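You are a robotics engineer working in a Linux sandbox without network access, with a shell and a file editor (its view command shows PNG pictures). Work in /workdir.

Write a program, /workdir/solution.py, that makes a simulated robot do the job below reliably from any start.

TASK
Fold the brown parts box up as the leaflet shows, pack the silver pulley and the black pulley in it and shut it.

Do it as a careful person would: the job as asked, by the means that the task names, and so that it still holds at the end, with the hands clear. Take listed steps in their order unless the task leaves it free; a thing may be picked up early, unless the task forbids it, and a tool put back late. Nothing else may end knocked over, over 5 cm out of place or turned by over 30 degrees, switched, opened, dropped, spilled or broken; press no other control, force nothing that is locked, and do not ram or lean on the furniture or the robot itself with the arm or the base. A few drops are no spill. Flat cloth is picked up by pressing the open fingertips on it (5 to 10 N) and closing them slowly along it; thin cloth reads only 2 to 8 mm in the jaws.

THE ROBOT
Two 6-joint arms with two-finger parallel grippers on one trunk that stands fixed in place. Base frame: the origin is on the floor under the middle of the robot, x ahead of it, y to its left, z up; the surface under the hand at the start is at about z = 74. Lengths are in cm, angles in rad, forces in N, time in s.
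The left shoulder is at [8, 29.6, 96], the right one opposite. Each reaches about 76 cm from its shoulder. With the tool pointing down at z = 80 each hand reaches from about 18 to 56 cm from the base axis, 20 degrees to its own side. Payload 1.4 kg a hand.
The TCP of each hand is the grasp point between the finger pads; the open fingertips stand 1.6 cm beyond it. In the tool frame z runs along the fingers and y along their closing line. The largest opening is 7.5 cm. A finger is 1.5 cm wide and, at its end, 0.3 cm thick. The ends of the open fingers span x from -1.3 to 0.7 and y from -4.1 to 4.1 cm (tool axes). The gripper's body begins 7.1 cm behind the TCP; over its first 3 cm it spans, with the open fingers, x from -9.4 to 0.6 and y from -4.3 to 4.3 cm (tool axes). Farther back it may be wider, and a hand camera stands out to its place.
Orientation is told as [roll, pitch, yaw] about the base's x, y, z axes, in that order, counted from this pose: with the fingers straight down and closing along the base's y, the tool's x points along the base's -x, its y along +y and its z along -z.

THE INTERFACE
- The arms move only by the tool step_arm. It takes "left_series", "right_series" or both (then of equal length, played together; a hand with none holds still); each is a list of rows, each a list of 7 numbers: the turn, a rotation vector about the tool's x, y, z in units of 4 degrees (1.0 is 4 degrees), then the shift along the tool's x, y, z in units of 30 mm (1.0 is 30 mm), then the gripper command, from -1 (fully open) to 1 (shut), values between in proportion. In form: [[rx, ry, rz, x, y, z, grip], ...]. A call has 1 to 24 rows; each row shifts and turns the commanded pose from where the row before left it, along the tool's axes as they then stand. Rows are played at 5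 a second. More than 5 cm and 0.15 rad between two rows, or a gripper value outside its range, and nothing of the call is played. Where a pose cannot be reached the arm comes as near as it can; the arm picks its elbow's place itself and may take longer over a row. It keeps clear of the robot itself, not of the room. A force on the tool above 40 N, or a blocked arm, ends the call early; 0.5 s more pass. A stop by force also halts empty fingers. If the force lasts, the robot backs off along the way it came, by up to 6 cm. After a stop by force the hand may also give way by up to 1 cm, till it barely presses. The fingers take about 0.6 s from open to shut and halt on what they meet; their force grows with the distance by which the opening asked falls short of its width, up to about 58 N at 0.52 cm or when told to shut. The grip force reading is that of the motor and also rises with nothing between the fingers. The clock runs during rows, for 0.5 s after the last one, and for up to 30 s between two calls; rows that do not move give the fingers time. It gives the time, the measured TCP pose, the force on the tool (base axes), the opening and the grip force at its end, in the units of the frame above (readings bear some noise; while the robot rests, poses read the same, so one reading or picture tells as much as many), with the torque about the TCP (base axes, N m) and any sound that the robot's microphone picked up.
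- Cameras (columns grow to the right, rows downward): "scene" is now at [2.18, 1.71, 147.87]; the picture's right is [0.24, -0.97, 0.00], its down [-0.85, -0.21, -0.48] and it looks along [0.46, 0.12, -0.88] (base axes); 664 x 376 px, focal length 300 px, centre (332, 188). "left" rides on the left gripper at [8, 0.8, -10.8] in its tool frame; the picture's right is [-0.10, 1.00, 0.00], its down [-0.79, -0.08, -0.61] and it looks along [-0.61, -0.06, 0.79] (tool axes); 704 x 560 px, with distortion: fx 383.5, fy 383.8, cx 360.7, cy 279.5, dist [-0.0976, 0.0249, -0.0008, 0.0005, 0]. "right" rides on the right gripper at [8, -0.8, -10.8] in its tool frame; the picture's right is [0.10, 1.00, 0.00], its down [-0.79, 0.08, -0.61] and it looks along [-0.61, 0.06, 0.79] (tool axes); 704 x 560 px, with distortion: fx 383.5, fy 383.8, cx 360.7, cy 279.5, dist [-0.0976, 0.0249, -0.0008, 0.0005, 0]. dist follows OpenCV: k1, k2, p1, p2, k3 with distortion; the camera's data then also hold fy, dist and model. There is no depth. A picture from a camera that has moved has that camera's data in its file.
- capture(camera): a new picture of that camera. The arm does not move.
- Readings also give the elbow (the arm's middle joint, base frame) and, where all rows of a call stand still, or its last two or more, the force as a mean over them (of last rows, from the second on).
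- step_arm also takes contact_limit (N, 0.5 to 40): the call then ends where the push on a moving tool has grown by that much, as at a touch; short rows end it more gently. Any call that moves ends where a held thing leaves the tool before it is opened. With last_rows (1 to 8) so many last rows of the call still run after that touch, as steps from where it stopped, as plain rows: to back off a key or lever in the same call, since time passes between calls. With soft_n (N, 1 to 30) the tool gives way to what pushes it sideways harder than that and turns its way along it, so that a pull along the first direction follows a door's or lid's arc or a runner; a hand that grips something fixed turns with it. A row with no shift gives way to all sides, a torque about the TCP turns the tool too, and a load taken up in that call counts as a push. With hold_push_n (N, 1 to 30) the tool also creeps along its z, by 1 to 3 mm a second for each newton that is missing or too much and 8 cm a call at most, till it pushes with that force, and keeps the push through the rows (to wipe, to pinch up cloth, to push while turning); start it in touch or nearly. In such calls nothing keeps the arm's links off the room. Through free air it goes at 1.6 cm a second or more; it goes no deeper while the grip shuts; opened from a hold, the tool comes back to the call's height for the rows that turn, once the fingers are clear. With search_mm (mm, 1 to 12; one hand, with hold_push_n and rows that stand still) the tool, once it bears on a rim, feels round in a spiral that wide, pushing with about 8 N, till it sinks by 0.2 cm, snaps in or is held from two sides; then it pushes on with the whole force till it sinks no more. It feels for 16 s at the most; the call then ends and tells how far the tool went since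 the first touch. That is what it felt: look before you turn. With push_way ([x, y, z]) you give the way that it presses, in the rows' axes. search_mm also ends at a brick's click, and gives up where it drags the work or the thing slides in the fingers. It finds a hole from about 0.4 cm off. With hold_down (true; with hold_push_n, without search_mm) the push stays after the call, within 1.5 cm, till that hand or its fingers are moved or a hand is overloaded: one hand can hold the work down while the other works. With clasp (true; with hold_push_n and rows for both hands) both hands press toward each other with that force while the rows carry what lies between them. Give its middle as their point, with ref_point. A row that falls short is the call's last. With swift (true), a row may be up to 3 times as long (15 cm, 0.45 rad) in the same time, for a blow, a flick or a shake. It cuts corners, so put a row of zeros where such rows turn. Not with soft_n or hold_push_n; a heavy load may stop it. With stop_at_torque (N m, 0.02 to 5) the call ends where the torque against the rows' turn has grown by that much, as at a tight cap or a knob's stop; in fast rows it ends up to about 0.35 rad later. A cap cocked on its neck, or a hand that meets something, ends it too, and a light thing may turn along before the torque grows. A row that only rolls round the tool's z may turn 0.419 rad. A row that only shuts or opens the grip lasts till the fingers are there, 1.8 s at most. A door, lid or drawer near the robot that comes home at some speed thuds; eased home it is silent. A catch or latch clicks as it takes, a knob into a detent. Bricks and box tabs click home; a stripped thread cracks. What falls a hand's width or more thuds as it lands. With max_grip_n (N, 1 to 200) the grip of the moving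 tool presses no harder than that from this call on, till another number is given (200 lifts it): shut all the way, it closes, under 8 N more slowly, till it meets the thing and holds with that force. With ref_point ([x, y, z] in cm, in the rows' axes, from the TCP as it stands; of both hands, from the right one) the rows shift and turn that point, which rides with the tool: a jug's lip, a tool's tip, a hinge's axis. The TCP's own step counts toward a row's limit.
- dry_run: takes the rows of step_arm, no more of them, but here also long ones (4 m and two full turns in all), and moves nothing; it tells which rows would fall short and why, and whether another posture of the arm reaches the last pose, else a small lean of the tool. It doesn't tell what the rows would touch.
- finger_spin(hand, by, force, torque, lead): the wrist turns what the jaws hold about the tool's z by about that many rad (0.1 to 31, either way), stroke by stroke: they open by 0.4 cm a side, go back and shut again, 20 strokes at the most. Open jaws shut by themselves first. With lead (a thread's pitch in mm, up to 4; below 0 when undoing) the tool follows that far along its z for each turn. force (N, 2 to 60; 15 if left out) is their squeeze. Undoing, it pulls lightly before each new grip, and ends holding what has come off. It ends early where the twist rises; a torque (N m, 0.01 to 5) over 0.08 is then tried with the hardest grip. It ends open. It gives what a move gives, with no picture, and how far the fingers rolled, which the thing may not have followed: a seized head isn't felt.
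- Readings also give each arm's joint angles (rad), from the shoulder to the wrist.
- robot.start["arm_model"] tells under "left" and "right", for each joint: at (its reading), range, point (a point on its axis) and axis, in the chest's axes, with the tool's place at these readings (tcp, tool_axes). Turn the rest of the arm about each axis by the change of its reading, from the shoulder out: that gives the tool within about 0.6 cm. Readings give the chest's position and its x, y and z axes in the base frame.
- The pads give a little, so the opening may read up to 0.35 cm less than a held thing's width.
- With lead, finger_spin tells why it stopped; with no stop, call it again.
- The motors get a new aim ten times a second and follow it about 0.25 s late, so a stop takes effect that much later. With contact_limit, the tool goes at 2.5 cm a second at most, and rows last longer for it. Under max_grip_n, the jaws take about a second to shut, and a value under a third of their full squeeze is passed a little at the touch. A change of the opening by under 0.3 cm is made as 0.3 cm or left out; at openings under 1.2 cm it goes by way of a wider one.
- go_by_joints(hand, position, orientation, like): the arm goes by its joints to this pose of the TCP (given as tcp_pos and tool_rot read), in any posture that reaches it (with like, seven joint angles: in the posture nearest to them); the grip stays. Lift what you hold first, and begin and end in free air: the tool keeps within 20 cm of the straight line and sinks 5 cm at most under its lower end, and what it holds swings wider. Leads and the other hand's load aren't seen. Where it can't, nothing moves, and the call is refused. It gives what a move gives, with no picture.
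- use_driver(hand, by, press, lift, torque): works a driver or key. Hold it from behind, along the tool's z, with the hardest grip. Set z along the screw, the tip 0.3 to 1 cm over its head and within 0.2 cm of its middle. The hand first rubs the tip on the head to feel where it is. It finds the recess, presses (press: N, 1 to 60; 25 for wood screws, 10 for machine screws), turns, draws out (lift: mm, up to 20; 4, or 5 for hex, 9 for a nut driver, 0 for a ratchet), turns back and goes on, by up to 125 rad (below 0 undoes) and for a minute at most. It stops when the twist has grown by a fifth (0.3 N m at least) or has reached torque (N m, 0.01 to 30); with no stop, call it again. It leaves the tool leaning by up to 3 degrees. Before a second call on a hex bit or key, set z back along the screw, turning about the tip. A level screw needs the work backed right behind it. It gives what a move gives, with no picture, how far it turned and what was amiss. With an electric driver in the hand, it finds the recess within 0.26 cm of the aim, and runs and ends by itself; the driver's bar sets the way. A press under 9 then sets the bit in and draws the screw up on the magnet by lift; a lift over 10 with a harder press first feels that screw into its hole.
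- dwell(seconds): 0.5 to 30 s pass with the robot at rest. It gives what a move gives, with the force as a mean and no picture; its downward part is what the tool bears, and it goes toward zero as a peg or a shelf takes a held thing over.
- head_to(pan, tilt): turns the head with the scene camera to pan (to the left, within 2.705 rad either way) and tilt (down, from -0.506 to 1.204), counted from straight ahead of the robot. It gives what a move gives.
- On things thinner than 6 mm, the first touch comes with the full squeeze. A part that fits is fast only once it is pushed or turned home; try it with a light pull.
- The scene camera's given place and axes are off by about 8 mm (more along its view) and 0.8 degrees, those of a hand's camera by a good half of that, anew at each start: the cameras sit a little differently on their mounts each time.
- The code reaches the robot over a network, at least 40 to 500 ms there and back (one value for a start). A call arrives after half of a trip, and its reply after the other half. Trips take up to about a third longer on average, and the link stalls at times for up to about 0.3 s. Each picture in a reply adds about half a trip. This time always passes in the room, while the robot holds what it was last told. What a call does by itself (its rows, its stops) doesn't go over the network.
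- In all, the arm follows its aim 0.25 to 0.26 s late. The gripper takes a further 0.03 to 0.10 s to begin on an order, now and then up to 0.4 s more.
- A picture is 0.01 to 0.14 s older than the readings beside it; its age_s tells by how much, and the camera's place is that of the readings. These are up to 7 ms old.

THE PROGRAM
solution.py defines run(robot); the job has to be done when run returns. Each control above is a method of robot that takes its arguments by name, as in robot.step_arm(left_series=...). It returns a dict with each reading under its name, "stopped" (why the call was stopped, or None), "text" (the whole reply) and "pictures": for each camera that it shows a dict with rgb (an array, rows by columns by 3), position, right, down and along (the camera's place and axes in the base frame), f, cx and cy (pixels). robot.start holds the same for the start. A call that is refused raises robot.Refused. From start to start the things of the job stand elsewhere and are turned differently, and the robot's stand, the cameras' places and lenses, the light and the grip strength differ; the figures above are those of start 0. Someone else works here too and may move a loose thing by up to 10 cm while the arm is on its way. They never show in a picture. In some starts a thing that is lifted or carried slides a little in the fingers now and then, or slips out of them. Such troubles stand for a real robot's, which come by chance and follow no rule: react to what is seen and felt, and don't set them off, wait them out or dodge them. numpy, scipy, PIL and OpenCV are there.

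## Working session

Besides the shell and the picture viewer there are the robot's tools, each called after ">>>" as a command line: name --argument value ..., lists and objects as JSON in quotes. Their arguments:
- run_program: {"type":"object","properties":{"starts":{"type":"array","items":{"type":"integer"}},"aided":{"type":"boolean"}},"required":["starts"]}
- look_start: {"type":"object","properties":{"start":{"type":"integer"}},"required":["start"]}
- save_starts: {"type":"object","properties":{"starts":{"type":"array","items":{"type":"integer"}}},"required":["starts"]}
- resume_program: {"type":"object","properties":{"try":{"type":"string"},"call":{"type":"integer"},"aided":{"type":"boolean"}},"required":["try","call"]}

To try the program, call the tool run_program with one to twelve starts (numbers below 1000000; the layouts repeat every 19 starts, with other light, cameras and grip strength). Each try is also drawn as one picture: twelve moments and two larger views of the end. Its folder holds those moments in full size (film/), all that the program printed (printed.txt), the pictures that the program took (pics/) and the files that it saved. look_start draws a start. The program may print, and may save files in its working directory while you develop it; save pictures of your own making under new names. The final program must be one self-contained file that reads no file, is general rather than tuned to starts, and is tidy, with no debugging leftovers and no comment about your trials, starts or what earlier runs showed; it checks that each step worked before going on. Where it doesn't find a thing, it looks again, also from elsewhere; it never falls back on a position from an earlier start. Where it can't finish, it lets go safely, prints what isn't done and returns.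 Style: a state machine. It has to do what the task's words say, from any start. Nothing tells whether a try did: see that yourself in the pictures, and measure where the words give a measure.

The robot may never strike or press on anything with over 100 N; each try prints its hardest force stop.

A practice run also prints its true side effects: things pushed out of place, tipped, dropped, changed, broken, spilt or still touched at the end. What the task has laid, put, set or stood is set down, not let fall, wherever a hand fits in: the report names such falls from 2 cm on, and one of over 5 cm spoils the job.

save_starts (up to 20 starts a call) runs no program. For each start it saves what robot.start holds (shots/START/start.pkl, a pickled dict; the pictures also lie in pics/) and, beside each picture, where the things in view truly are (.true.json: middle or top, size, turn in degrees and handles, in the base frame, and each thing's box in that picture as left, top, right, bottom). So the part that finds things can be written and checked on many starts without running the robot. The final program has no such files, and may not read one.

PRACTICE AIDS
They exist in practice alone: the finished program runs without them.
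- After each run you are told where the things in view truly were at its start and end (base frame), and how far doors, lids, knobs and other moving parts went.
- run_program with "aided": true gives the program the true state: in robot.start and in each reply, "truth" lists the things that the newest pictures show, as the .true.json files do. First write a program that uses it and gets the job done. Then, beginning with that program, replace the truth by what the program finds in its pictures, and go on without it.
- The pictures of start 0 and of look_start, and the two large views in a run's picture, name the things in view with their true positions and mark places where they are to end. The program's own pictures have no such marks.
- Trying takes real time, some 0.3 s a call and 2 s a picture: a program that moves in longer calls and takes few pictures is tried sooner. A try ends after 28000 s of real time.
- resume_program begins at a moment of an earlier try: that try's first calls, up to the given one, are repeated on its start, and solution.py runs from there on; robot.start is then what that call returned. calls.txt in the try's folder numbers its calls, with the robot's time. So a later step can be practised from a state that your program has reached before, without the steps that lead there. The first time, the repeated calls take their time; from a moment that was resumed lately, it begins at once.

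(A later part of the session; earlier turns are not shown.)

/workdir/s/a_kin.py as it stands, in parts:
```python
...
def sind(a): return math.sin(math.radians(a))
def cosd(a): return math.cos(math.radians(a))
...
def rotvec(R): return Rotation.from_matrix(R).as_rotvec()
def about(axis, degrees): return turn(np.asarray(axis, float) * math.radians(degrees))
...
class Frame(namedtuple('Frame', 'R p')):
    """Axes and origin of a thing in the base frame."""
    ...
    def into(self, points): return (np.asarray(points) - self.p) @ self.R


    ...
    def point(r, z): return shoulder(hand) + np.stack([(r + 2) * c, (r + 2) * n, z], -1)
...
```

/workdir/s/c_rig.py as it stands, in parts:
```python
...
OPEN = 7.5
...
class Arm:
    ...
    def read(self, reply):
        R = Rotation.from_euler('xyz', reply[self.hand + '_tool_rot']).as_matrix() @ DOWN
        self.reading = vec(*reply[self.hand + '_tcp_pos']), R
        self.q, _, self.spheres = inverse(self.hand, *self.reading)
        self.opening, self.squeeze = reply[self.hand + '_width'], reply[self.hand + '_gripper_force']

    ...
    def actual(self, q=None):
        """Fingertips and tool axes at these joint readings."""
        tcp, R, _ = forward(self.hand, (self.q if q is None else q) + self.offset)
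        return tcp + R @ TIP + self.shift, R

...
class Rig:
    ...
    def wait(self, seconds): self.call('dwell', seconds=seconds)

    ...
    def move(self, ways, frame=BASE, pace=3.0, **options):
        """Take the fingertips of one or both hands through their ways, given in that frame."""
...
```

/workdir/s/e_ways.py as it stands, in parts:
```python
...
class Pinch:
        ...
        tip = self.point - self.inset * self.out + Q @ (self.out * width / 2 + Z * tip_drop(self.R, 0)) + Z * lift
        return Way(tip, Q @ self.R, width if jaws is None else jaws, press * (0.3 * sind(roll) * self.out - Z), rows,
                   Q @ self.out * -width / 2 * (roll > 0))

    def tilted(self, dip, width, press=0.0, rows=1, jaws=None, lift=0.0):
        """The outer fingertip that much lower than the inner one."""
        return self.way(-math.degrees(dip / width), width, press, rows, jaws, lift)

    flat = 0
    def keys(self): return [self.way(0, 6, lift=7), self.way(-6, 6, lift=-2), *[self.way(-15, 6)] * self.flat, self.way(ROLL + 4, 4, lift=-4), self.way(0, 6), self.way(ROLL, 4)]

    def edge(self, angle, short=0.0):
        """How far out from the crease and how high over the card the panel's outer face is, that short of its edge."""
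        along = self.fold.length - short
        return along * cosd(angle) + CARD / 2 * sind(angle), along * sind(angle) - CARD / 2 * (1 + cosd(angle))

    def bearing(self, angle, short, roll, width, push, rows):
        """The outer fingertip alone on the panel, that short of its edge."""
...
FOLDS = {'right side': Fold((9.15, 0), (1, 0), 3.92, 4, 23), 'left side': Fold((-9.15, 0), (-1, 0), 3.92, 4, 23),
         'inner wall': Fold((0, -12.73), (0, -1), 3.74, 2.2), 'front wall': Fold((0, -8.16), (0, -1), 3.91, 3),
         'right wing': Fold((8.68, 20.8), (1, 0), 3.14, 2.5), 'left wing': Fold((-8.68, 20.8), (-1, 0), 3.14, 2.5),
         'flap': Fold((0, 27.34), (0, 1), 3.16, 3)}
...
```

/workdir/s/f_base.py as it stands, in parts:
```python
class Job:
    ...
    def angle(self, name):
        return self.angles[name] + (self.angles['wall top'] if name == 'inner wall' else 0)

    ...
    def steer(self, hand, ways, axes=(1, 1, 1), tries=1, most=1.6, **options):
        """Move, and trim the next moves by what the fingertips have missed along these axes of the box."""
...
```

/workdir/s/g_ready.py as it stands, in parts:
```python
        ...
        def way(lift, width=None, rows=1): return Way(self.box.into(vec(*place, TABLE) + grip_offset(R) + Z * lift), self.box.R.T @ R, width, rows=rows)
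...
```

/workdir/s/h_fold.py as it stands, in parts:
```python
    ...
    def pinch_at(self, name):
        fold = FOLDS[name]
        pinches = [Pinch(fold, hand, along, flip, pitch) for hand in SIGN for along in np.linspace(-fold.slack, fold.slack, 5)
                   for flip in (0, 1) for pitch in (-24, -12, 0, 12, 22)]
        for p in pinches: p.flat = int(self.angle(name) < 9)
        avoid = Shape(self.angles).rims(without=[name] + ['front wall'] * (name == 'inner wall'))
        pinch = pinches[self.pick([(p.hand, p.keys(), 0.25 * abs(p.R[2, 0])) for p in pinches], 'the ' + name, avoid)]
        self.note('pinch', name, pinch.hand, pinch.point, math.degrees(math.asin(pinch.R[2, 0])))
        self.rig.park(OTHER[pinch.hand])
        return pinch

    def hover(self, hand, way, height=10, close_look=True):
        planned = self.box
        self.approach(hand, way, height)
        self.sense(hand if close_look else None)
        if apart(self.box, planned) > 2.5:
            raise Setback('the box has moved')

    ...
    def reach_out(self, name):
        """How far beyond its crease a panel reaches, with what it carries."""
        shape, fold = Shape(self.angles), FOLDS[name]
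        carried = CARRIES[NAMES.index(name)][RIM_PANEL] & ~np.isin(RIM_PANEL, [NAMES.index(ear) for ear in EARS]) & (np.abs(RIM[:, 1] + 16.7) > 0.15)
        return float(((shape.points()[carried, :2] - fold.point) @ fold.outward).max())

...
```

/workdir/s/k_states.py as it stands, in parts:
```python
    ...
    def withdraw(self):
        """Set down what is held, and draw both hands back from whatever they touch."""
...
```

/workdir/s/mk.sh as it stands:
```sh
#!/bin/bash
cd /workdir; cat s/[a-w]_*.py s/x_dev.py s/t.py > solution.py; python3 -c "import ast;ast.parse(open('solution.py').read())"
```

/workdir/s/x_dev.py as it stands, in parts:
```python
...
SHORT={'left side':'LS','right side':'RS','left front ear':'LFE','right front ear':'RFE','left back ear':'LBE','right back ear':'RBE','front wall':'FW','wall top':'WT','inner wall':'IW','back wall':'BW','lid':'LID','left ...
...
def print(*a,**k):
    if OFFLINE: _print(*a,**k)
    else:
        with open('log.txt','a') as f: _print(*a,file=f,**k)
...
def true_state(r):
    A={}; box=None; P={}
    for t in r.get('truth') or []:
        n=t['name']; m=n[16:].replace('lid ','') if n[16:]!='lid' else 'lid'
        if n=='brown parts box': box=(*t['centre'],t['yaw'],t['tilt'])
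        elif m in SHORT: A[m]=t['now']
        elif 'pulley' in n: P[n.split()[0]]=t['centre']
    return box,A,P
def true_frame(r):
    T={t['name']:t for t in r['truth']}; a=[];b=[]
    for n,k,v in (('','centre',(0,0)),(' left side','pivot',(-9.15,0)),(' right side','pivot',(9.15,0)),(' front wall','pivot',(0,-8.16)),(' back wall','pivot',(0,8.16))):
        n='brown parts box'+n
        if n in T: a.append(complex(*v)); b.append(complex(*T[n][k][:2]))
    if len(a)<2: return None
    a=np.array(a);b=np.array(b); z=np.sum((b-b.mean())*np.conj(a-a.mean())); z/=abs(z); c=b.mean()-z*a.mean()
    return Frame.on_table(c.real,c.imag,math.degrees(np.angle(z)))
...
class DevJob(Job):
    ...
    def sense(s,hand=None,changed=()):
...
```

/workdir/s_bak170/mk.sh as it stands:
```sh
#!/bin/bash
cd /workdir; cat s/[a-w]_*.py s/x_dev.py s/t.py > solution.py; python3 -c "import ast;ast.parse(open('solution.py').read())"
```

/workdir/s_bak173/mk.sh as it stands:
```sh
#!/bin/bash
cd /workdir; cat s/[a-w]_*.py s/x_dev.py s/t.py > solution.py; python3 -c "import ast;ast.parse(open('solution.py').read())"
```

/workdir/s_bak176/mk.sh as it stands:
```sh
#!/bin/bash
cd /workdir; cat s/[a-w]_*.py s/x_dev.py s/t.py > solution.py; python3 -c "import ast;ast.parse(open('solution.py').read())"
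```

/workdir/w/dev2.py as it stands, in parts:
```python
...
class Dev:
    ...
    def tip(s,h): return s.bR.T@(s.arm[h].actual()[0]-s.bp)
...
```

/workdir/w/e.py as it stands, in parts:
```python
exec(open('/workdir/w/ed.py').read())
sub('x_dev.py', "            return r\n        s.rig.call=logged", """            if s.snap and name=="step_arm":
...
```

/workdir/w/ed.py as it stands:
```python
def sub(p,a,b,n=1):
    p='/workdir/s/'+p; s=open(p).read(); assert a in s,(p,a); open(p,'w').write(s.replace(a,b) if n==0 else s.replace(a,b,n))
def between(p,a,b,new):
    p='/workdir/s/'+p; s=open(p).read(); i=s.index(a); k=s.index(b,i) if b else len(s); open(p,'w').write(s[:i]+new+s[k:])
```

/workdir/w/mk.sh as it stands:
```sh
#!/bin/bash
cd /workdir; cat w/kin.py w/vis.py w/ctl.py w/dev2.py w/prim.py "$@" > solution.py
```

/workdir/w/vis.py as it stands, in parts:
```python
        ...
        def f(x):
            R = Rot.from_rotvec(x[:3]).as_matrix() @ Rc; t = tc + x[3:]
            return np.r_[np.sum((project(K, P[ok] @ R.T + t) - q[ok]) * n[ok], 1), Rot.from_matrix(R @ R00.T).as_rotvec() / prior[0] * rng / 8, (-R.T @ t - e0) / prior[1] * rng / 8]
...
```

```bash
cd /workdir; cp s/t.py w/t_pop.py; cat > s/t.py <<'E'


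PATIENCE=3
def pop(self,pinch,name,press=27,P=3,n=8,top=24,cap=200,gap=0.6,down=3,end=0.7):
    fold=FOLDS[name]; hand=pinch.hand; arm=self.arms[hand]; L=fold.length; reach=self.reach_out(name)
    span=min(7.4,L+3.9); pinch.inset=span-reach-gap
    def A():
        a=true_state(self.r)[1]; return a.get(name,-1)+(a.get('wall top',0) if name=='inner wall' else 0)
    def E(): return math.degrees(rotvec(arm.actual()[1]@arm.goal[1].T)@self.box.R@pinch.axis)
    b0=true_frame(self.r) or self.tB
    def S():
        F=np.array(self.r[hand+'_ft_force'])@self.box.R; e=(arm.actual()[0]-arm.goal[0])@self.box.R; b=true_frame(self.r) or b0
        return ' %.0f(i%.1f g%.0f e%.0f x%.1f,%.1f F%.0f,%.0f b%.1f)'%(A(),arm.opening-L,arm.squeeze,E(),e@pinch.out,e[2],F@pinch.out,F[2],b0.into(b.out(pinch.point))@pinch.out-pinch.point@pinch.out)
    def stand(roll,width,press,rows=1,jaws=None,draw=0,level=0):
        w=pinch.way(roll,width,0,rows,jaws)
        return w._replace(R=about(pinch.axis,level)@w.R,push=-Z*press-pinch.out*draw,at=-pinch.out*width/2)
    self.steer(hand,[pinch.way(5,span,lift=1),pinch.way(5,span,lift=1,rows=2)],tries=2,max_grip_n=200)
    self.move(hand,[stand(5,span,0,3),stand(5,span,press,4)])
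    out=S(); w=span-gap-0.8-(reach-L)
    for level in np.arange(5,-12,-1.5):
        self.move(hand,[stand(0,span,press,2,level=level),stand(0,w,press,3,level=level),stand(0,w,press,2,level=level)],max_grip_n=9)
        out+=' [%.0f e%.0f %.1f g%.0f]'%(level,E(),span-arm.opening,arm.squeeze)
        if arm.squeeze>4 and arm.opening>w+0.12: break
    w=arm.opening+0.1; level-=1.2
    self.box=Frame(self.box.R,self.box.out(pinch.out*(w-L-pinch.inset))); pinch.inset=w-L
    self.move(hand,[stand(0,w,press,3,w-0.5,level=level-down+1.2,draw=P)]); out+=S()
    w=arm.opening; ways=[]
    for t in np.linspace(0,1,n+1)[1:]:
        r=-2+t*(top+2); width=w+t*(L+end-w); pinch.inset=width*cosd(r)-math.sqrt(L*L-(width*sind(r))**2)
        ways.append(stand(r,width,press,draw=P,level=level))
    self.move(hand,ways,max_grip_n=cap,pace=4); out+=S()
    if arm.squeeze>4: self.rig.wait(6); out+=S()
    w=min(OPEN,arm.opening+1.2); r=top
    self.move(hand,[pinch.way(r,w,press/2,4),pinch.way(r,w,0,4),pinch.way(0.8*r,w,lift=3),pinch.way(0,6,lift=7)],max_grip_n=200)
    return out+' rest %.1f'%A()
def pops(j,name,variants):
    for k in variants:
        if j.angle(name)>8: break
        try:
            p=j.pinch_at(name); j.hover(p.hand,p.way(0,5,lift=7))
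            out=pop(j,p,name,**k)
            print('POP',SHORT[name],p.hand[0],'%.0f'%math.degrees(math.asin(p.R[2,0])),k,out)
            j.sense(p.hand,[(name,0,30)]+[('wall top',0,30)]*(name=='inner wall'))
        except Setback as e:
            print('POP',SHORT[name],k,str(e)[:110])
            with suppress(Setback): j.withdraw(); j.sense()
def run(robot):
    j=DevJob(robot,'176_start24',164); j.trust=True
    for n in ('right side','left side','left wing','right wing'): pops(j,n,[dict(),dict(P=6)])
E
sh s/mk.sh; cat s/x_dev.py | head -70
```

```text
import pickle, glob, copy
np.set_printoptions(precision=2,suppress=True,linewidth=200)
SHORT={'left side':'LS','right side':'RS','left front ear':'LFE','right front ear':'RFE','left back ear':'LBE','right back ear':'RBE','front wall':'FW','wall top':'WT','inner wall':'IW','back wall':'BW','lid':'LID','left wing':'LW','right wing':'RW','flap':'FL'}
QUIET=[]
_print=print
def print(*a,**k):
    if OFFLINE: _print(*a,**k)
    else:
        with open('log.txt','a') as f: _print(*a,file=f,**k)
OFFLINE='OFFLINE' in globals()
STD=('clock','left_','right_','chest','head pan','left joints','right joints','stops so far')
def notes(r): return ' | '.join(l for l in r['text'].split('\n') if not l.startswith(STD))
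def true_state(r):
    A={}; box=None; P={}
    for t in r.get('truth') or []:
        n=t['name']; m=n[16:].replace('lid ','') if n[16:]!='lid' else 'lid'
        if n=='brown parts box': box=(*t['centre'],t['yaw'],t['tilt'])
        elif m in SHORT: A[m]=t['now']
        elif 'pulley' in n: P[n.split()[0]]=t['centre']
    return box,A,P
def true_frame(r):
    T={t['name']:t for t in r['truth']}; a=[];b=[]
    for n,k,v in (('','centre',(0,0)),(' left side','pivot',(-9.15,0)),(' right side','pivot',(9.15,0)),(' front wall','pivot',(0,-8.16)),(' back wall','pivot',(0,8.16))):
        n='brown parts box'+n
        if n in T: a.append(complex(*v)); b.append(complex(*T[n][k][:2]))
    if len(a)<2: return None
    a=np.array(a);b=np.array(b); z=np.sum((b-b.mean())*np.conj(a-a.mean())); z/=abs(z); c=b.mean()-z*a.mean()
    return Frame.on_table(c.real,c.imag,math.degrees(np.angle(z)))
def true_text(r):
    box,A,P=true_state(r)
    return ' '.join(f'{SHORT[k]}={A[k]:.0f}' for k in SHORT if k in A and abs(A[k])>1.5 and SHORT[k] not in QUIET)+' B'+str(box).replace(' ','')
class DevJob(Job):
    verbose=False; snap=False; limit=1600
    def __init__(s,robot,run=None,k=0):
        super().__init__(robot); s.k=k; s.r=robot.start; s.states={}; call=s.rig.call
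        def logged(name,**kw):
            try: r=call(name,**kw)
            finally: s.k+=1
            s.r={**s.r,**r}
            if name!='capture' and notes(r) and name!='go_by_joints': print('   NOTE',s.k,notes(r)[:250])
            if name=='step_arm':
                for h in SIGN:
                    F=np.array(r[h+'_ft_force'])
                    if np.linalg.norm(F)>34: print('   force',s.k,h,F.round(0),s.arms[h].push.round(0))
            if s.k>s.limit: raise SystemExit('too many calls')
            if s.verbose and name=="step_arm": s.show(*[h for h in SIGN if h+"_series" in kw and s.box.into(s.arms[h].goal[0])[2]<5.9 and not (s.arms[h].width==OPEN and s.verbose==2)])
            if s.snap and name=="step_arm":
                for h in SIGN:
                    if h+"_series" in kw and s.box.into(s.arms[h].goal[0])[2]<2.5:
                        k=s.k; cv2.imwrite(f'snap_{k:04d}.png',logged('capture',camera=h)['pictures'][h]['rgb'][...,::-1])
            return r
        s.rig.call=logged
        if run: s.restore(run,k)
    def show(s,*hands):
        for h in hands:
            a=s.arms[h]; tip,R=a.actual()
            print(' ',s.k,h[0],'to',s.box.into(a.goal[0]),'err',(tip-a.goal[0])@s.box.R,(np.degrees(rotvec(R@a.goal[1].T))@s.box.R).round(1),'w%.1f/%.1f g%.1f'%(a.opening,a.width,a.squeeze),'F',(np.array(s.r[h+'_ft_force'])@s.box.R).round(0),true_text(s.r).replace(',74.2','').replace(',74.1',''))
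    def mark(s,label=''):
        s.states[s.k]=copy.deepcopy(plain(({h:dict(a.__dict__) for h,a in s.arms.items()},{k:v for k,v in s.__dict__.items() if k not in('rig','arms','r','states','k','verbose','raw','tA','tB')},s.rig.bench)))
        pickle.dump(s.states,open('states2.pkl','wb')); print('MARK',s.k,label,'t=%.0f'%s.r['clock'],true_text(s.r))
    def restore(s,run,k):
        A,D,s.rig.bench=unplain(pickle.load(open(glob.glob(f'/workdir/runs/{run}*/states2.pkl')[0],'rb')))[k]; s.__dict__.update(D)
        if s.home is not None and not isinstance(s.home,Frame): s.home=Frame.on_table(*s.home)
        for h in A: s.arms[h].__dict__.update({'trim':NONE,**A[h]})
    def note(s,*a): print(s.k,*[round(float(v),2) if isinstance(v,float) else v for v in a],true_text(s.r) if a[0]=='held' else '')
    trust=False
    def view(s,camera):
        v=super().view(camera); s.raw.append(dict(cam=camera,pic=dict(s.r['pictures'][camera]),eye=v.camera)); s.tA.update(true_state(s.r)[1]); s.tB=true_frame(s.r) or s.tB
        return v
    raw=[]; tA={}; tB=None
```

>>> resume_program --try "176_start24" --call 164 --aided true

```text
start 24: the program ran to its end; ended at 966 s after 208 calls; force stops 0; side effects: none; picture: runs/187_start24/film.png
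truly, at the start (base frame, cm): brown parts box middle [40.6, 9.6, 74.1], turned -15.0 degrees; silver pulley middle [52.7, -13.5, 75.3], turned 71.0 degrees; brown parts box inside top [40.6, 9.7, 74.3], turned -15.0 degrees; black pulley middle [32.7, -10.7, 75.3], turned -24.0 degrees; brown parts box left side middle [29.9, 12.5, 74.1], turned to 0.0 degrees (shut 90.0, open 0.0); brown parts box left back ear middle [32.6, 22.2, 74.1], turned to 0.0 degrees (shut 90.0, open 0.0); brown parts box back wall middle [43.3, 19.3, 74.1], turned to -0.0 degrees (shut 90.0, open 0.0); brown parts box left lid wing middle [36.1, 31.5, 74.1], turned to 0.0 degrees (shut 90.0, open 0.0); brown parts box lid middle [45.8, 28.6, 74.1], turned to 0.0 degrees (shut 90.0, open 0.0); brown parts box left front ear middle [27.2, 2.6, 74.1], turned to 0.0 degrees (shut 90.0, open 0.0); brown parts box front wall middle [37.9, -0.2, 74.1], turned to -0.0 degrees (shut 90.0, open 0.0); brown parts box right side middle [51.3, 6.6, 74.1], turned to 0.0 degrees (shut 90.0, open 0.0); brown parts box right back ear middle [54.0, 16.3, 74.1], turned to 0.0 degrees (shut 90.0, open 0.0); brown parts box wall top middle [37.3, -2.4, 74.1], turned to 0.0 degrees (shut 90.0, open 0.0); brown parts box inner wall middle [36.7, -4.6, 74.1], turned to 0.0 degrees (shut 90.0, open 0.0); brown parts box right lid wing middle [55.7, 26.1, 74.1], turned to 0.0 degrees (shut 90.0, open 0.0)
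truly, at the end (base frame, cm): brown parts box middle [39.6, 9.5, 74.2], turned -5.0 degrees; silver pulley middle [29.4, -24.0, 75.3], turned 71.0 degrees; brown parts box inside top [39.6, 9.7, 74.3], turned -5.0 degrees; black pulley middle [41.1, -23.9, 75.3], turned -24.0 degrees; brown parts box right lid wing middle [51.5, 28.5, 74.2], turned to 0.3 degrees (shut 90.0, open 0.0); brown parts box right back ear middle [51.5, 18.5, 74.2], turned to 0.1 degrees (shut 90.0, open 0.0); brown parts box lid middle [41.4, 29.2, 74.1], turned to 0.0 degrees (shut 90.0, open 0.0); brown parts box lid flap middle [42.2, 38.3, 74.2], turned to 0.2 degrees (shut 90.0, open 0.0); brown parts box back wall middle [40.5, 19.6, 74.2], turned to -0.0 degrees (shut 90.0, open 0.0); brown parts box right side middle [50.7, 8.5, 74.2], turned to 0.0 degrees (shut 90.0, open 0.0); brown parts box left lid wing middle [31.3, 30.4, 74.2], turned to 1.2 degrees (shut 90.0, open 0.0); brown parts box left back ear middle [29.5, 20.6, 74.3], turned to 0.0 degrees (shut 90.0, open 0.0); brown parts box left side middle [28.5, 10.6, 74.2], turned to 2.9 degrees (shut 90.0, open 0.0); brown parts box right front ear middle [49.7, -1.7, 74.2], turned to 0.1 degrees (shut 90.0, open 0.0); brown parts box front wall middle [38.7, -0.5, 74.2], turned to 0.1 degrees (shut 90.0, open 0.0); leaflet middle [76.5, 5.1, 87.3], turned -92.0 degrees
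truly, parts that move: brown parts box left side turns from 90 (shut) to 0 (open) degrees: 0 at the start, 0 to 2.9 on the way, 2.9 at the end; brown parts box left back ear turns from 90 (shut) to 0 (open) degrees: 0 at the start, 0 to 0 on the way, 0 at the end; brown parts box back wall turns from 90 (shut) to 0 (open) degrees: -0 at the start, -0.2 to -0 on the way, -0 at the end; brown parts box left lid wing turns from 90 (shut) to 0 (open) degrees: 0 at the start, 0 to 1.2 on the way, 1.2 at the end; brown parts box lid turns from 90 (shut) to 0 (open) degrees: 0 at the start, 0 to 0.1 on the way, 0 at the end; brown parts box left front ear turns from 90 (shut) to 0 (open) degrees: 0 at the start, 0 to 0.1 on the way, 0.1 at the end; brown parts box front wall turns from 90 (shut) to 0 (open) degrees: -0 at the start, -0 to 0.1 on the way, 0.1 at the end; brown parts box right side turns from 90 (shut) to 0 (open) degrees: 0 at the start, 0 to 1.2 on the way, 0 at the end
```

```bash
cd /workdir; grep -h POP runs/$(ls runs | tail -1 | cut -c1-3)*/log.txt | cut -c1-600
```

```text
POP RS l 22 {}  0(i3.5 g0 e-0 x-0.0,-0.4 F-1,18 b0.0) [5 e-0 1.2 g0] [4 e0 1.3 g0] [2 e0 1.5 g0] [0 e1 1.5 g0] [-1 e1 1.4 g3] [-2 e2 1.0 g8] 0(i2.1 g1 e3 x0.8,-0.5 F-2,16 b0.5) 0(i0.8 g0 e-1 x-0.3,-0.7 F1,23 b0.5) rest 0.1
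POP RS l 22 {'P': 6}  0(i3.5 g0 e-0 x-0.1,-0.4 F-2,17 b-0.0) [5 e0 1.2 g0] [4 e1 1.3 g0] [2 e1 1.2 g0] [0 e0 1.5 g0] [-1 e1 1.3 g1] [-2 e2 0.7 g10] 0(i2.2 g2 e2 x0.5,-0.5 F-0,17 b0.5) 0(i0.8 g0 e-2 x-0.7,-0.7 F3,21 b0.5) rest 0.0
POP LS r -24 {}  0(i3.4 g0 e2 x0.9,-0.5 F1,23 b0.0) [5 e2 1.3 g0] [4 e2 1.4 g0] [2 e2 1.2 g0] [0 e2 1.3 g0] [-1 e3 1.5 g2] [-2 e3 1.2 g7] 0(i2.0 g11 e4 x1.4,-0.6 F2,22 b0.3) 0(i0.8 g0 e0 x0.4,-0.5 F4,26 b0.3) rest 0.1
POP LS r -24 {'P': 6}  0(i3.4 g0 e1 x0.8,-0.5 F-1,22 b-0.0) [5 e2 1.3 g0] [4 e2 1.4 g0] [2 e2 1.3 g0] [0 e2 1.3 g0] [-1 e3 1.4 g2] [-2 e2 1.0 g12] 0(i2.5 g10 e5 x1.1,-0.7 F4,26 b0.3) 3(i0.6 g0 e-0 x-0.0,-0.5 F6,23 b0.2) rest 2.8
POP LW l 12 {}  0(i3.8 g0 e1 x0.6,-0.4 F1,27 b-0.0) [5 e1 1.5 g0] [4 e0 1.3 g0] [2 e0 1.4 g0] [0 e2 0.5 g6] 0(i3.0 g4 e1 x0.5,-0.4 F-1,24 b0.1) 0(i0.6 g0 e-3 x-1.3,-0.2 F4,17 b-0.1) rest 0.4
POP LW l 12 {'P': 6}  0(i3.9 g0 e1 x0.4,-0.3 F1,27 b-0.0) [5 e1 1.4 g0] [4 e1 1.4 g0] [2 e1 1.3 g0] [0 e1 0.8 g11] 0(i3.1 g8 e0 x-0.1,-0.2 F2,26 b-0.0) 1(i0.6 g0 e-3 x-1.3,-0.1 F5,15 b-0.0) rest 1.1
POP RW l 12 {}  0(i3.9 g0 e-1 x-0.2,-0.4 F-0,24 b0.0) [5 e-1 1.2 g0] [4 e-1 1.3 g0] [2 e-1 1.2 g0] [0 e-0 1.3 g2] [-1 e0 0.5 g6] 0(i3.0 g1 e1 x0.1,-0.5 F-5,25 b0.2) 0(i0.5 g0 e-4 x-1.7,-0.6 F1,23 b0.1) rest 0.1
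POP RW l 0 {'P': 6}  0(i3.9 g0 e-0 x-0.2,-0.2 F-1,26 b0.0) [5 e-1 1.2 g0] [4 e-1 1.5 g0] [2 e-0 1.2 g0] [0 e-0 1.5 g0] [-1 e1 0.6 g12] 0(i3.1 g0 e-0 x-0.4,-0.5 F-3,25 b0.0) 0(i0.6 g0 e-5 x-2.4,-0.6 F1,22 b-0.1) rest 0.3
```

```bash
cd /workdir; python3 - <<'E'
exec(open('/workdir/w/ed.py').read())
sub('t.py',"press=27,P=3,n=8,top=24,cap=200,gap=0.6,down=3,end=0.7","press=29,P=6,top=24,cap=200,gap=0.6,down=3,end=0.9")
between('t.py',"    self.steer(hand,[pinch.way(5,span,lift=1)","    if arm.squeeze>4: self.rig.wait(6)","""    self.steer(hand,[pinch.way(4,span,lift=1),pinch.way(4,span,lift=1,rows=2)],tries=2,max_grip_n=200)
    self.move(hand,[stand(4,span,0,3),stand(4,span,press,4)])
    arm.trim=arm.trim+Z*np.clip((arm.actual()[0]-arm.goal[0])[2],-0.6,0.6)
    out=S(); w=span-gap-1.2-(reach-L)
    for level in np.arange(2.5,-12,-1.5):
        self.move(hand,[stand(0,span,press,2,level=level),stand(0,w,press,3,level=level),stand(0,w,press,2,level=level)],max_grip_n=9)
        out+=' [%.0f e%.0f %.1f g%.0f]'%(level,E(),span-arm.opening,arm.squeeze)
        if arm.squeeze>4 and arm.opening>w+0.12: break
    w=arm.opening+0.1; level-=1.2
    self.box=Frame(self.box.R,self.box.out(pinch.out*(w-L-pinch.inset))); pinch.inset=w-L
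    self.move(hand,[stand(0,w,press,3,w-0.6,level=level-down,draw=P/2)],max_grip_n=14); out+=S()
    pinch.inset=span-L
    self.move(hand,[stand(0,span,press,4,level=level-down,draw=P/2)],max_grip_n=200); out+=S()
    rolls=np.r_[np.arange(-down+1,6,1.0),np.linspace(7.5,top,8)]; ways=[]
    for k,(r,width) in enumerate(zip(rolls,np.linspace(span-0.3,L+end,len(rolls)))):
        q=max(r,0); pinch.inset=width*cosd(q)-math.sqrt(L*L-(width*sind(q))**2)
        ways.append(stand(q,width,press,draw=P*min(1,0.5+k/6),level=level+r-q))
    self.move(hand,ways,max_grip_n=cap,pace=4); out+=S()
""")
sub('t.py',"[dict(),dict(P=6)]","[dict(),dict(P=8,cap=18)]")
E
sh s/mk.sh; sed -n 14,45p s/t.py
```

```text
    def stand(roll,width,press,rows=1,jaws=None,draw=0,level=0):
        w=pinch.way(roll,width,0,rows,jaws)
        return w._replace(R=about(pinch.axis,level)@w.R,push=-Z*press-pinch.out*draw,at=-pinch.out*width/2)
    self.steer(hand,[pinch.way(4,span,lift=1),pinch.way(4,span,lift=1,rows=2)],tries=2,max_grip_n=200)
    self.move(hand,[stand(4,span,0,3),stand(4,span,press,4)])
    arm.trim=arm.trim+Z*np.clip((arm.actual()[0]-arm.goal[0])[2],-0.6,0.6)
    out=S(); w=span-gap-1.2-(reach-L)
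    for level in np.arange(2.5,-12,-1.5):
        self.move(hand,[stand(0,span,press,2,level=level),stand(0,w,press,3,level=level),stand(0,w,press,2,level=level)],max_grip_n=9)
        out+=' [%.0f e%.0f %.1f g%.0f]'%(level,E(),span-arm.opening,arm.squeeze)
        if arm.squeeze>4 and arm.opening>w+0.12: break
    w=arm.opening+0.1; level-=1.2
    self.box=Frame(self.box.R,self.box.out(pinch.out*(w-L-pinch.inset))); pinch.inset=w-L
    self.move(hand,[stand(0,w,press,3,w-0.6,level=level-down,draw=P/2)],max_grip_n=14); out+=S()
    pinch.inset=span-L
    self.move(hand,[stand(0,span,press,4,level=level-down,draw=P/2)],max_grip_n=200); out+=S()
    rolls=np.r_[np.arange(-down+1,6,1.0),np.linspace(7.5,top,8)]; ways=[]
    for k,(r,width) in enumerate(zip(rolls,np.linspace(span-0.3,L+end,len(rolls)))):
        q=max(r,0); pinch.inset=width*cosd(q)-math.sqrt(L*L-(width*sind(q))**2)
        ways.append(stand(q,width,press,draw=P*min(1,0.5+k/6),level=level+r-q))
    self.move(hand,ways,max_grip_n=cap,pace=4); out+=S()
    if arm.squeeze>4: self.rig.wait(6); out+=S()
    w=min(OPEN,arm.opening+1.2); r=top
    self.move(hand,[pinch.way(r,w,press/2,4),pinch.way(r,w,0,4),pinch.way(0.8*r,w,lift=3),pinch.way(0,6,lift=7)],max_grip_n=200)
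    return out+' rest %.1f'%A()
def pops(j,name,variants):
    for k in variants:
        if j.angle(name)>8: break
        try:
            p=j.pinch_at(name); j.hover(p.hand,p.way(0,5,lift=7))
            out=pop(j,p,name,**k)
            print('POP',SHORT[name],p.hand[0],'%.0f'%math.degrees(math.asin(p.R[2,0])),k,out)
```

>>> resume_program --try "176_start24" --call 164 --aided true

```text
start 24: the program ran to its end; ended at 966 s after 203 calls; force stops 1, the hardest at 40 N; side effects: none; picture: runs/188_start24/film.png
truly, at the start (base frame, cm): brown parts box middle [40.6, 9.6, 74.1], turned -15.0 degrees; silver pulley middle [52.7, -13.5, 75.3], turned 71.0 degrees; brown parts box inside top [40.6, 9.7, 74.3], turned -15.0 degrees; black pulley middle [32.7, -10.7, 75.3], turned -24.0 degrees; brown parts box left side middle [29.9, 12.5, 74.1], turned to 0.0 degrees (shut 90.0, open 0.0); brown parts box left back ear middle [32.6, 22.2, 74.1], turned to 0.0 degrees (shut 90.0, open 0.0); brown parts box back wall middle [43.3, 19.3, 74.1], turned to -0.0 degrees (shut 90.0, open 0.0); brown parts box left lid wing middle [36.1, 31.5, 74.1], turned to 0.0 degrees (shut 90.0, open 0.0); brown parts box lid middle [45.8, 28.6, 74.1], turned to 0.0 degrees (shut 90.0, open 0.0); brown parts box left front ear middle [27.2, 2.6, 74.1], turned to 0.0 degrees (shut 90.0, open 0.0); brown parts box front wall middle [37.9, -0.2, 74.1], turned to -0.0 degrees (shut 90.0, open 0.0); brown parts box right side middle [51.3, 6.6, 74.1], turned to 0.0 degrees (shut 90.0, open 0.0); brown parts box right back ear middle [54.0, 16.3, 74.1], turned to 0.0 degrees (shut 90.0, open 0.0); brown parts box wall top middle [37.3, -2.4, 74.1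], turned to 0.0 degrees (shut 90.0, open 0.0); brown parts box inner wall middle [36.7, -4.6, 74.1], turned to 0.0 degrees (shut 90.0, open 0.0); brown parts box right lid wing middle [55.7, 26.1, 74.1], turned to 0.0 degrees (shut 90.0, open 0.0)
truly, at the end (base frame, cm): brown parts box middle [40.6, 9.6, 74.2], turned -4.0 degrees; silver pulley middle [29.4, -24.0, 75.3], turned 71.0 degrees; brown parts box inside top [40.6, 9.8, 74.3], turned -4.0 degrees; black pulley middle [41.1, -23.9, 75.3], turned -24.0 degrees; brown parts box right lid wing middle [52.2, 28.8, 74.2], turned to 0.1 degrees (shut 90.0, open 0.0); brown parts box lid middle [42.1, 29.3, 74.1], turned to 0.0 degrees (shut 90.0, open 0.0); brown parts box lid flap middle [42.7, 38.4, 74.2], turned to 0.2 degrees (shut 90.0, open 0.0); brown parts box right back ear middle [52.4, 18.8, 74.2], turned to 0.9 degrees (shut 90.0, open 0.0); brown parts box back wall middle [41.4, 19.7, 74.2], turned to -0.0 degrees (shut 90.0, open 0.0); brown parts box left lid wing middle [31.9, 30.3, 74.2], turned to 0.1 degrees (shut 90.0, open 0.0); brown parts box right side middle [51.7, 8.8, 74.2], turned to 0.1 degrees (shut 90.0, open 0.0); brown parts box left back ear middle [30.4, 20.5, 74.6], turned to 0.1 degrees (shut 90.0, open 0.0); brown parts box left side middle [29.6, 10.4, 74.6], turned to 13.6 degrees (shut 90.0, open 0.0); brown parts box right front ear middle [50.9, -1.4, 74.2], turned to 0.1 degrees (shut 90.0, open 0.0); brown parts box front wall middle [39.9, -0.5, 74.2], turned to 0.0 degrees (shut 90.0, open 0.0); leaflet middle [76.5, 5.1, 87.3], turned -92.0 degrees
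truly, parts that move: brown parts box left side turns from 90 (shut) to 0 (open) degrees: 0 at the start, 0 to 31.3 on the way, 13.6 at the end; brown parts box left back ear turns from 90 (shut) to 0 (open) degrees: 0 at the start, 0 to 0.1 on the way, 0.1 at the end; brown parts box back wall turns from 90 (shut) to 0 (open) degrees: -0 at the start, -0.1 to -0 on the way, -0 at the end; brown parts box left lid wing turns from 90 (shut) to 0 (open) degrees: 0 at the start, -0.1 to 1.9 on the way, 0.1 at the end; brown parts box lid turns from 90 (shut) to 0 (open) degrees: 0 at the start, 0 to 0 on the way, 0 at the end; brown parts box left front ear turns from 90 (shut) to 0 (open) degrees: 0 at the start, 0 to 0 on the way, 0 at the end; brown parts box front wall turns from 90 (shut) to 0 (open) degrees: -0 at the start, -0 to 0.1 on the way, 0 at the end; brown parts box right side turns from 90 (shut) to 0 (open) degrees: 0 at the start, 0 to 2 on the way, 0.1 at the end
```

```bash
cd /workdir; grep -h POP runs/$(ls runs | tail -1 | cut -c1-3)*/log.txt | cut -c1-600
```

```text
POP RS l 22 {}  0(i3.5 g0 e-0 x-0.1,-0.3 F-1,18 b0.0) [2 e0 1.8 g0] [1 e0 1.8 g0] [-0 e1 1.7 g0] [-2 e2 0.8 g6] 0(i2.2 g0 e3 x0.7,-0.4 F-2,18 b0.5) 0(i3.4 g0 e3 x0.4,-0.4 F-2,18 b0.4) 0(i1.0 g0 e-2 x-1.0,-0.7 F2,24 b0.4) rest 0.0
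POP RS l 12 {'P': 8, 'cap': 18}  0(i3.5 g0 e-0 x-0.1,-0.4 F-1,22 b0.0) [2 e0 1.6 g0] [1 e0 1.8 g0] [-0 e1 1.5 g2] [-2 e2 1.8 g4] [-4 e2 0.4 g6] 0(i2.6 g0 e3 x0.7,-0.4 F-4,24 b0.8) 0(i3.5 g0 e2 x0.4,-0.3 F-3,23 b0.8) 0(i0.8 g0 e-4 x-1.7,-0.8 F2,22 b0.8) rest 0.1
POP LS l 12 {}  0(i3.4 g0 e1 x0.9,-0.7 F1,27 b-0.0) [2 e1 1.8 g0] [1 e2 1.7 g0] [-0 e2 1.7 g3] [-2 e2 0.9 g6] 0(i2.1 g0 e4 x1.3,-0.8 F-2,30 b0.0) 0(i3.5 g0 e4 x1.0,-0.8 F-2,31 b0.0) 31(i1.1 g9 e-1 x-0.1,-0.3 F7,25 b-0.1) 31(i1.1 g9 e-1 x-0.1,-0.3 F6,25 b-0.1) rest 13.6
POP LW {} the move was cut short (stopped in row 8 (left hand): the force on the tool passed its limit at 40 N (the read
POP LW l 0 {'P': 8, 'cap': 18}  0(i3.9 g0 e1 x0.7,-0.3 F0,26 b0.0) [2 e2 1.6 g0] [1 e2 1.9 g0] [-0 e2 1.6 g6] -0(i1.9 g0 e2 x0.6,-0.1 F-1,30 b-0.0) -0(i3.8 g0 e2 x0.6,-0.2 F-1,28 b-0.0) 0(i1.0 g0 e-4 x-1.9,-0.2 F4,15 b0.0) rest 0.1
POP RW l 0 {}  0(i3.9 g0 e-0 x-0.3,-0.3 F-1,27 b0.0) [2 e-1 1.8 g0] [1 e-0 1.8 g0] [-0 e0 1.2 g5] -0(i2.2 g0 e1 x-0.1,-0.3 F-6,28 b0.1) -0(i3.8 g0 e-0 x-0.4,-0.2 F-5,30 b0.1) 0(i0.9 g0 e-5 x-2.4,-0.5 F-0,24 b0.1) rest 0.1
POP RW l 0 {'P': 8, 'cap': 18}  0(i3.9 g0 e-1 x-0.4,-0.3 F1,26 b-0.0) [2 e-1 1.8 g1] [1 e-1 1.8 g0] [-0 e0 1.0 g6] -0(i2.4 g0 e-0 x-0.2,-0.2 F-4,28 b0.1) -0(i3.9 g0 e-1 x-0.5,-0.1 F-4,28 b0.1) 0(i0.8 g0 e-5 x-2.5,-0.5 F1,20 b0.2) rest 0.1
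```

```bash
cd /workdir; python3 - <<'E'
exec(open('/workdir/w/ed.py').read())
sub('t.py',"    self.move(hand,ways,max_grip_n=cap,pace=4); out+=S()","""    for part in (ways[:3],ways[3:5],ways[5:7],ways[7:]):
        self.move(hand,part,max_grip_n=cap,pace=4); out+=S()""")
sub('t.py',"    for n in ('right side','left side','left wing','right wing'): pops(j,n,[dict(),dict(P=8,cap=18)])","    j.snap=True\n    for n in ('right side','left wing'): pops(j,n,[dict(press=26)])")
E
sh s/mk.sh; cat w/sn.py
```

```text
import sys,glob,cv2,numpy as np
fs=sorted(glob.glob(f'/workdir/runs/{sys.argv[1]}_start*/snap_*.png'))
if len(sys.argv)>2: fs=[f for f in fs if int(sys.argv[2])<=int(f[-8:-4])<=int(sys.argv[3])]
ims=[]
for f in fs[:12]:
    im=cv2.imread(f)[190:400,200:520].copy(); cv2.putText(im,f[-8:-4],(4,16),0,.5,(0,255,255),1); ims.append(im)
while len(ims)%4: ims.append(ims[0]*0)
cv2.imwrite('/workdir/w/a.png',np.vstack([np.hstack(ims[i:i+4]) for i in range(0,len(ims),4)]))
```

>>> resume_program --try "176_start24" --call 164 --aided true

```text
start 24: the program ran to its end; ended at 646 s after 109 calls; force stops 0; side effects: none; picture: runs/189_start24/film.png
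truly, at the start (base frame, cm): brown parts box middle [40.6, 9.6, 74.1], turned -15.0 degrees; silver pulley middle [52.7, -13.5, 75.3], turned 71.0 degrees; brown parts box inside top [40.6, 9.7, 74.3], turned -15.0 degrees; black pulley middle [32.7, -10.7, 75.3], turned -24.0 degrees; brown parts box left side middle [29.9, 12.5, 74.1], turned to 0.0 degrees (shut 90.0, open 0.0); brown parts box left back ear middle [32.6, 22.2, 74.1], turned to 0.0 degrees (shut 90.0, open 0.0); brown parts box back wall middle [43.3, 19.3, 74.1], turned to -0.0 degrees (shut 90.0, open 0.0); brown parts box left lid wing middle [36.1, 31.5, 74.1], turned to 0.0 degrees (shut 90.0, open 0.0); brown parts box lid middle [45.8, 28.6, 74.1], turned to 0.0 degrees (shut 90.0, open 0.0); brown parts box left front ear middle [27.2, 2.6, 74.1], turned to 0.0 degrees (shut 90.0, open 0.0); brown parts box front wall middle [37.9, -0.2, 74.1], turned to -0.0 degrees (shut 90.0, open 0.0); brown parts box right side middle [51.3, 6.6, 74.1], turned to 0.0 degrees (shut 90.0, open 0.0); brown parts box right back ear middle [54.0, 16.3, 74.1], turned to 0.0 degrees (shut 90.0, open 0.0); brown parts box wall top middle [37.3, -2.4, 74.1], turned to 0.0 degrees (shut 90.0, open 0.0); brown parts box inner wall middle [36.7, -4.6, 74.1], turned to 0.0 degrees (shut 90.0, open 0.0); brown parts box right lid wing middle [55.7, 26.1, 74.1], turned to 0.0 degrees (shut 90.0, open 0.0)
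truly, at the end (base frame, cm): brown parts box middle [39.4, 9.8, 74.2], turned -9.0 degrees; silver pulley middle [29.4, -24.0, 75.3], turned 71.0 degrees; brown parts box inside top [39.4, 9.9, 74.3], turned -9.0 degrees; black pulley middle [41.1, -23.9, 75.3], turned -24.0 degrees; brown parts box left lid wing middle [32.7, 31.1, 74.2], turned to 3.0 degrees (shut 90.0, open 0.0); brown parts box lid middle [42.6, 29.2, 74.1], turned to 0.0 degrees (shut 90.0, open 0.0); brown parts box lid flap middle [44.1, 38.3, 74.2], turned to 0.2 degrees (shut 90.0, open 0.0); brown parts box left back ear middle [30.1, 21.5, 74.2], turned to 0.0 degrees (shut 90.0, open 0.0); brown parts box back wall middle [41.1, 19.7, 74.2], turned to -0.0 degrees (shut 90.0, open 0.0); brown parts box right lid wing middle [52.7, 27.8, 74.2], turned to 0.1 degrees (shut 90.0, open 0.0); brown parts box left side middle [28.4, 11.6, 74.2], turned to 0.0 degrees (shut 90.0, open 0.0); brown parts box right back ear middle [52.0, 17.8, 74.2], turned to 0.1 degrees (shut 90.0, open 0.0); brown parts box right side middle [50.4, 7.9, 74.2], turned to 0.0 degrees (shut 90.0, open 0.0); brown parts box left front ear middle [26.8, 1.5, 74.2], turned to 0.0 degrees (shut 90.0, open 0.0); brown parts box front wall middle [37.7, -0.2, 74.2], turned to 0.0 degrees (shut 90.0, open 0.0); brown parts box wall top middle [37.4, -2.5, 74.2], turned to -0.0 degrees (shut 90.0, open 0.0)
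truly, parts that move: brown parts box left side turns from 90 (shut) to 0 (open) degrees: 0 at the start, 0 to 0 on the way, 0 at the end; brown parts box left back ear turns from 90 (shut) to 0 (open) degrees: 0 at the start, 0 to 0 on the way, 0 at the end; brown parts box back wall turns from 90 (shut) to 0 (open) degrees: -0 at the start, -0.1 to -0 on the way, -0 at the end; brown parts box left lid wing turns from 90 (shut) to 0 (open) degrees: 0 at the start, 0 to 4.8 on the way, 3 at the end; brown parts box lid turns from 90 (shut) to 0 (open) degrees: 0 at the start, 0 to 0.1 on the way, 0 at the end; brown parts box left front ear turns from 90 (shut) to 0 (open) degrees: 0 at the start, 0 to 0 on the way, 0 at the end; brown parts box front wall turns from 90 (shut) to 0 (open) degrees: -0 at the start, -0 to 0.1 on the way, 0 at the end; brown parts box right side turns from 90 (shut) to 0 (open) degrees: 0 at the start, 0 to 3.5 on the way, 0 at the end
```

```bash
cd /workdir; grep -h POP runs/$(ls runs | tail -1 | cut -c1-3)*/log.txt | cut -c1-700; ls runs/189*/ | head -60 | tr '\n' ' '
```

```text
POP RS l 22 {'press': 26}  0(i3.5 g0 e0 x-0.1,-0.3 F-1,18 b0.0) [2 e-0 1.8 g0] [1 e1 1.8 g0] [-0 e1 1.8 g0] [-2 e2 1.7 g3] [-4 e3 1.0 g8] 0(i2.0 g0 e4 x0.9,-0.4 F-3,19 b0.5) 0(i3.4 g0 e3 x0.7,-0.4 F-3,19 b0.5) 0(i3.0 g0 e3 x0.5,-0.5 F4,17 b0.5) 1(i2.8 g9 e1 x0.2,-0.6 F5,19 b0.4) 4(i2.5 g10 e0 x0.1,-0.6 F5,18 b0.4) 0(i0.9 g0 e-2 x-0.6,-0.8 F1,22 b0.4) rest 0.0
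POP LW l 12 {'press': 26}  0(i3.9 g0 e1 x0.6,-0.3 F3,26 b0.0) [2 e1 1.7 g0] [1 e1 1.7 g0] [-0 e3 1.8 g5] [-2 e3 0.9 g19] 0(i2.4 g0 e4 x1.0,-0.4 F-1,28 b0.0) 0(i3.9 g0 e4 x0.9,-0.5 F-1,27 b-0.3) 0(i3.2 g0 e2 x0.3,-0.4 F8,27 b-0.1) 3(i3.1 g16 e1 x-0.0,-0.4 F8,27 b-0.1) 5(i2.8 g17 e0 x-0.1,-0.4 F9,28 b-0.1) 3(i1.0 g0 e-1 x-0.7,-0.2 F6,18 b-0.1) rest 3.0
calls.txt film film.png log.txt pics printed.txt sense_185.pkl sense_188.pkl sense_219.pkl sense_241.pkl sense_244.pkl sense_273.pkl snap_0168.png snap_0172.png snap_0174.png snap_0175.png snap_0177.png snap_0178.png snap_0189.png snap_0191.png snap_0193.png snap_0195.png snap_0197.png snap_0199.png snap_0201.png snap_0203.png snap_0205.png snap_0207.png snap_0209.png snap_0211.png snap_0213.png snap_0215.png snap_0224.png snap_0228.png snap_0230.png snap_0231.png snap_0233.png snap_0234.png snap_0245.png snap_0247.png snap_0249.png snap_0251.png snap_0253.png snap_0255.png snap_0257.png snap_0259.png snap_0261.png snap_0263.png snap_0265.png snap_0267.png snap_0269.png solution.py states2.pkl 
```

```bash
cd /workdir; python3 - <<'E'
import cv2,numpy as np
ks=[191,197,199,201,203,207,209,211,213]
ims=[]
for k in ks:
    im=cv2.imread(f'runs/189_start24/snap_{k:04d}.png')[215:345,190:540]; im=cv2.resize(im,None,fx=1.4,fy=1.4,interpolation=cv2.INTER_CUBIC); cv2.putText(im,str(k),(4,16),0,.5,(0,255,255),1); ims.append(im)
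cv2.imwrite('w/a.png',np.vstack([np.hstack(ims[i:i+3]) for i in range(0,9,3)]))
E
```

```text
(no output)
```

View /workdir/w/a.png

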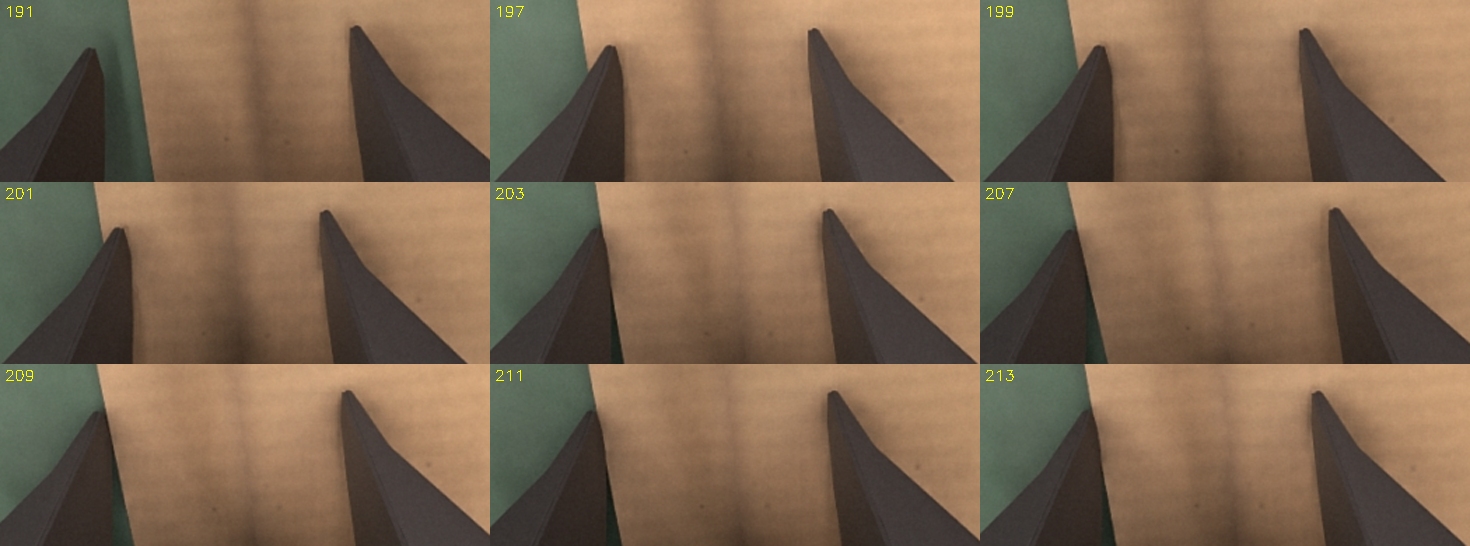

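```bash
cd /workdir; python3 - <<'E'
exec(open('/workdir/w/ed.py').read())
sub('t.py',"press=29,P=6,top=24,cap=200,gap=0.6,down=3,end=0.9","press=29,P=6,top=18,cap=14,gap=0.5,down=1.3,end=0.9")
between('t.py',"    w=arm.opening+0.1; level-=1.2","    if arm.squeeze>4: self.rig.wait(6)","""    w=arm.opening+0.1
    self.box=Frame(self.box.R,self.box.out(pinch.out*(w-L-pinch.inset+(arm.actual()[0]-stand(0,w,0).tip@self.box.R.T-self.box.p)@self.box.R@pinch.out))); pinch.inset=w-L
    self.move(hand,[stand(0,w,press,3,w-0.7,level=level,draw=P/2),stand(0,w,press,3,w-0.7,level=level-down,draw=P)],max_grip_n=cap); out+=S()
    level-=down
    for part in np.array_split(np.linspace(1.2,top,15),3):
        w=arm.opening+0.1; ways=[]
        for k,r in enumerate(part):
            width=w-0.06*k; pinch.inset=width*cosd(r)-math.sqrt(L*L-(width*sind(r))**2)
            ways.append(stand(r,width,press,1,width-0.8,draw=P,level=level))
        self.move(hand,ways); out+=S()
        if arm.squeeze<3: break
""")
sub('t.py',"    j.snap=True\n    for n in ('right side','left wing'): pops(j,n,[dict(press=26)])","    for n in ('right side','left side','left wing','right wing'): pops(j,n,[dict(),dict(P=8,cap=16,down=2)])")
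sub('h_fold.py',"0.25 * abs(p.R[2, 0])) for p in pinches], 'the ' + name, avoid)]","0.45 * abs(p.R[2, 0])) for p in pinches], 'the ' + name, avoid, 0.03)]")
sub('e_ways.py',"*[self.way(-15, 6)] * self.flat, ","")
sub('e_ways.py',"    flat = 0\n","")
sub('h_fold.py',"        for p in pinches: p.flat = int(self.angle(name) < 9)\n","")
sub('t.py',"np.arange(2.5,-12,-1.5)","np.arange(1.5,-12,-1.3)")
E
sh s/mk.sh
```

```text
(no output)
```

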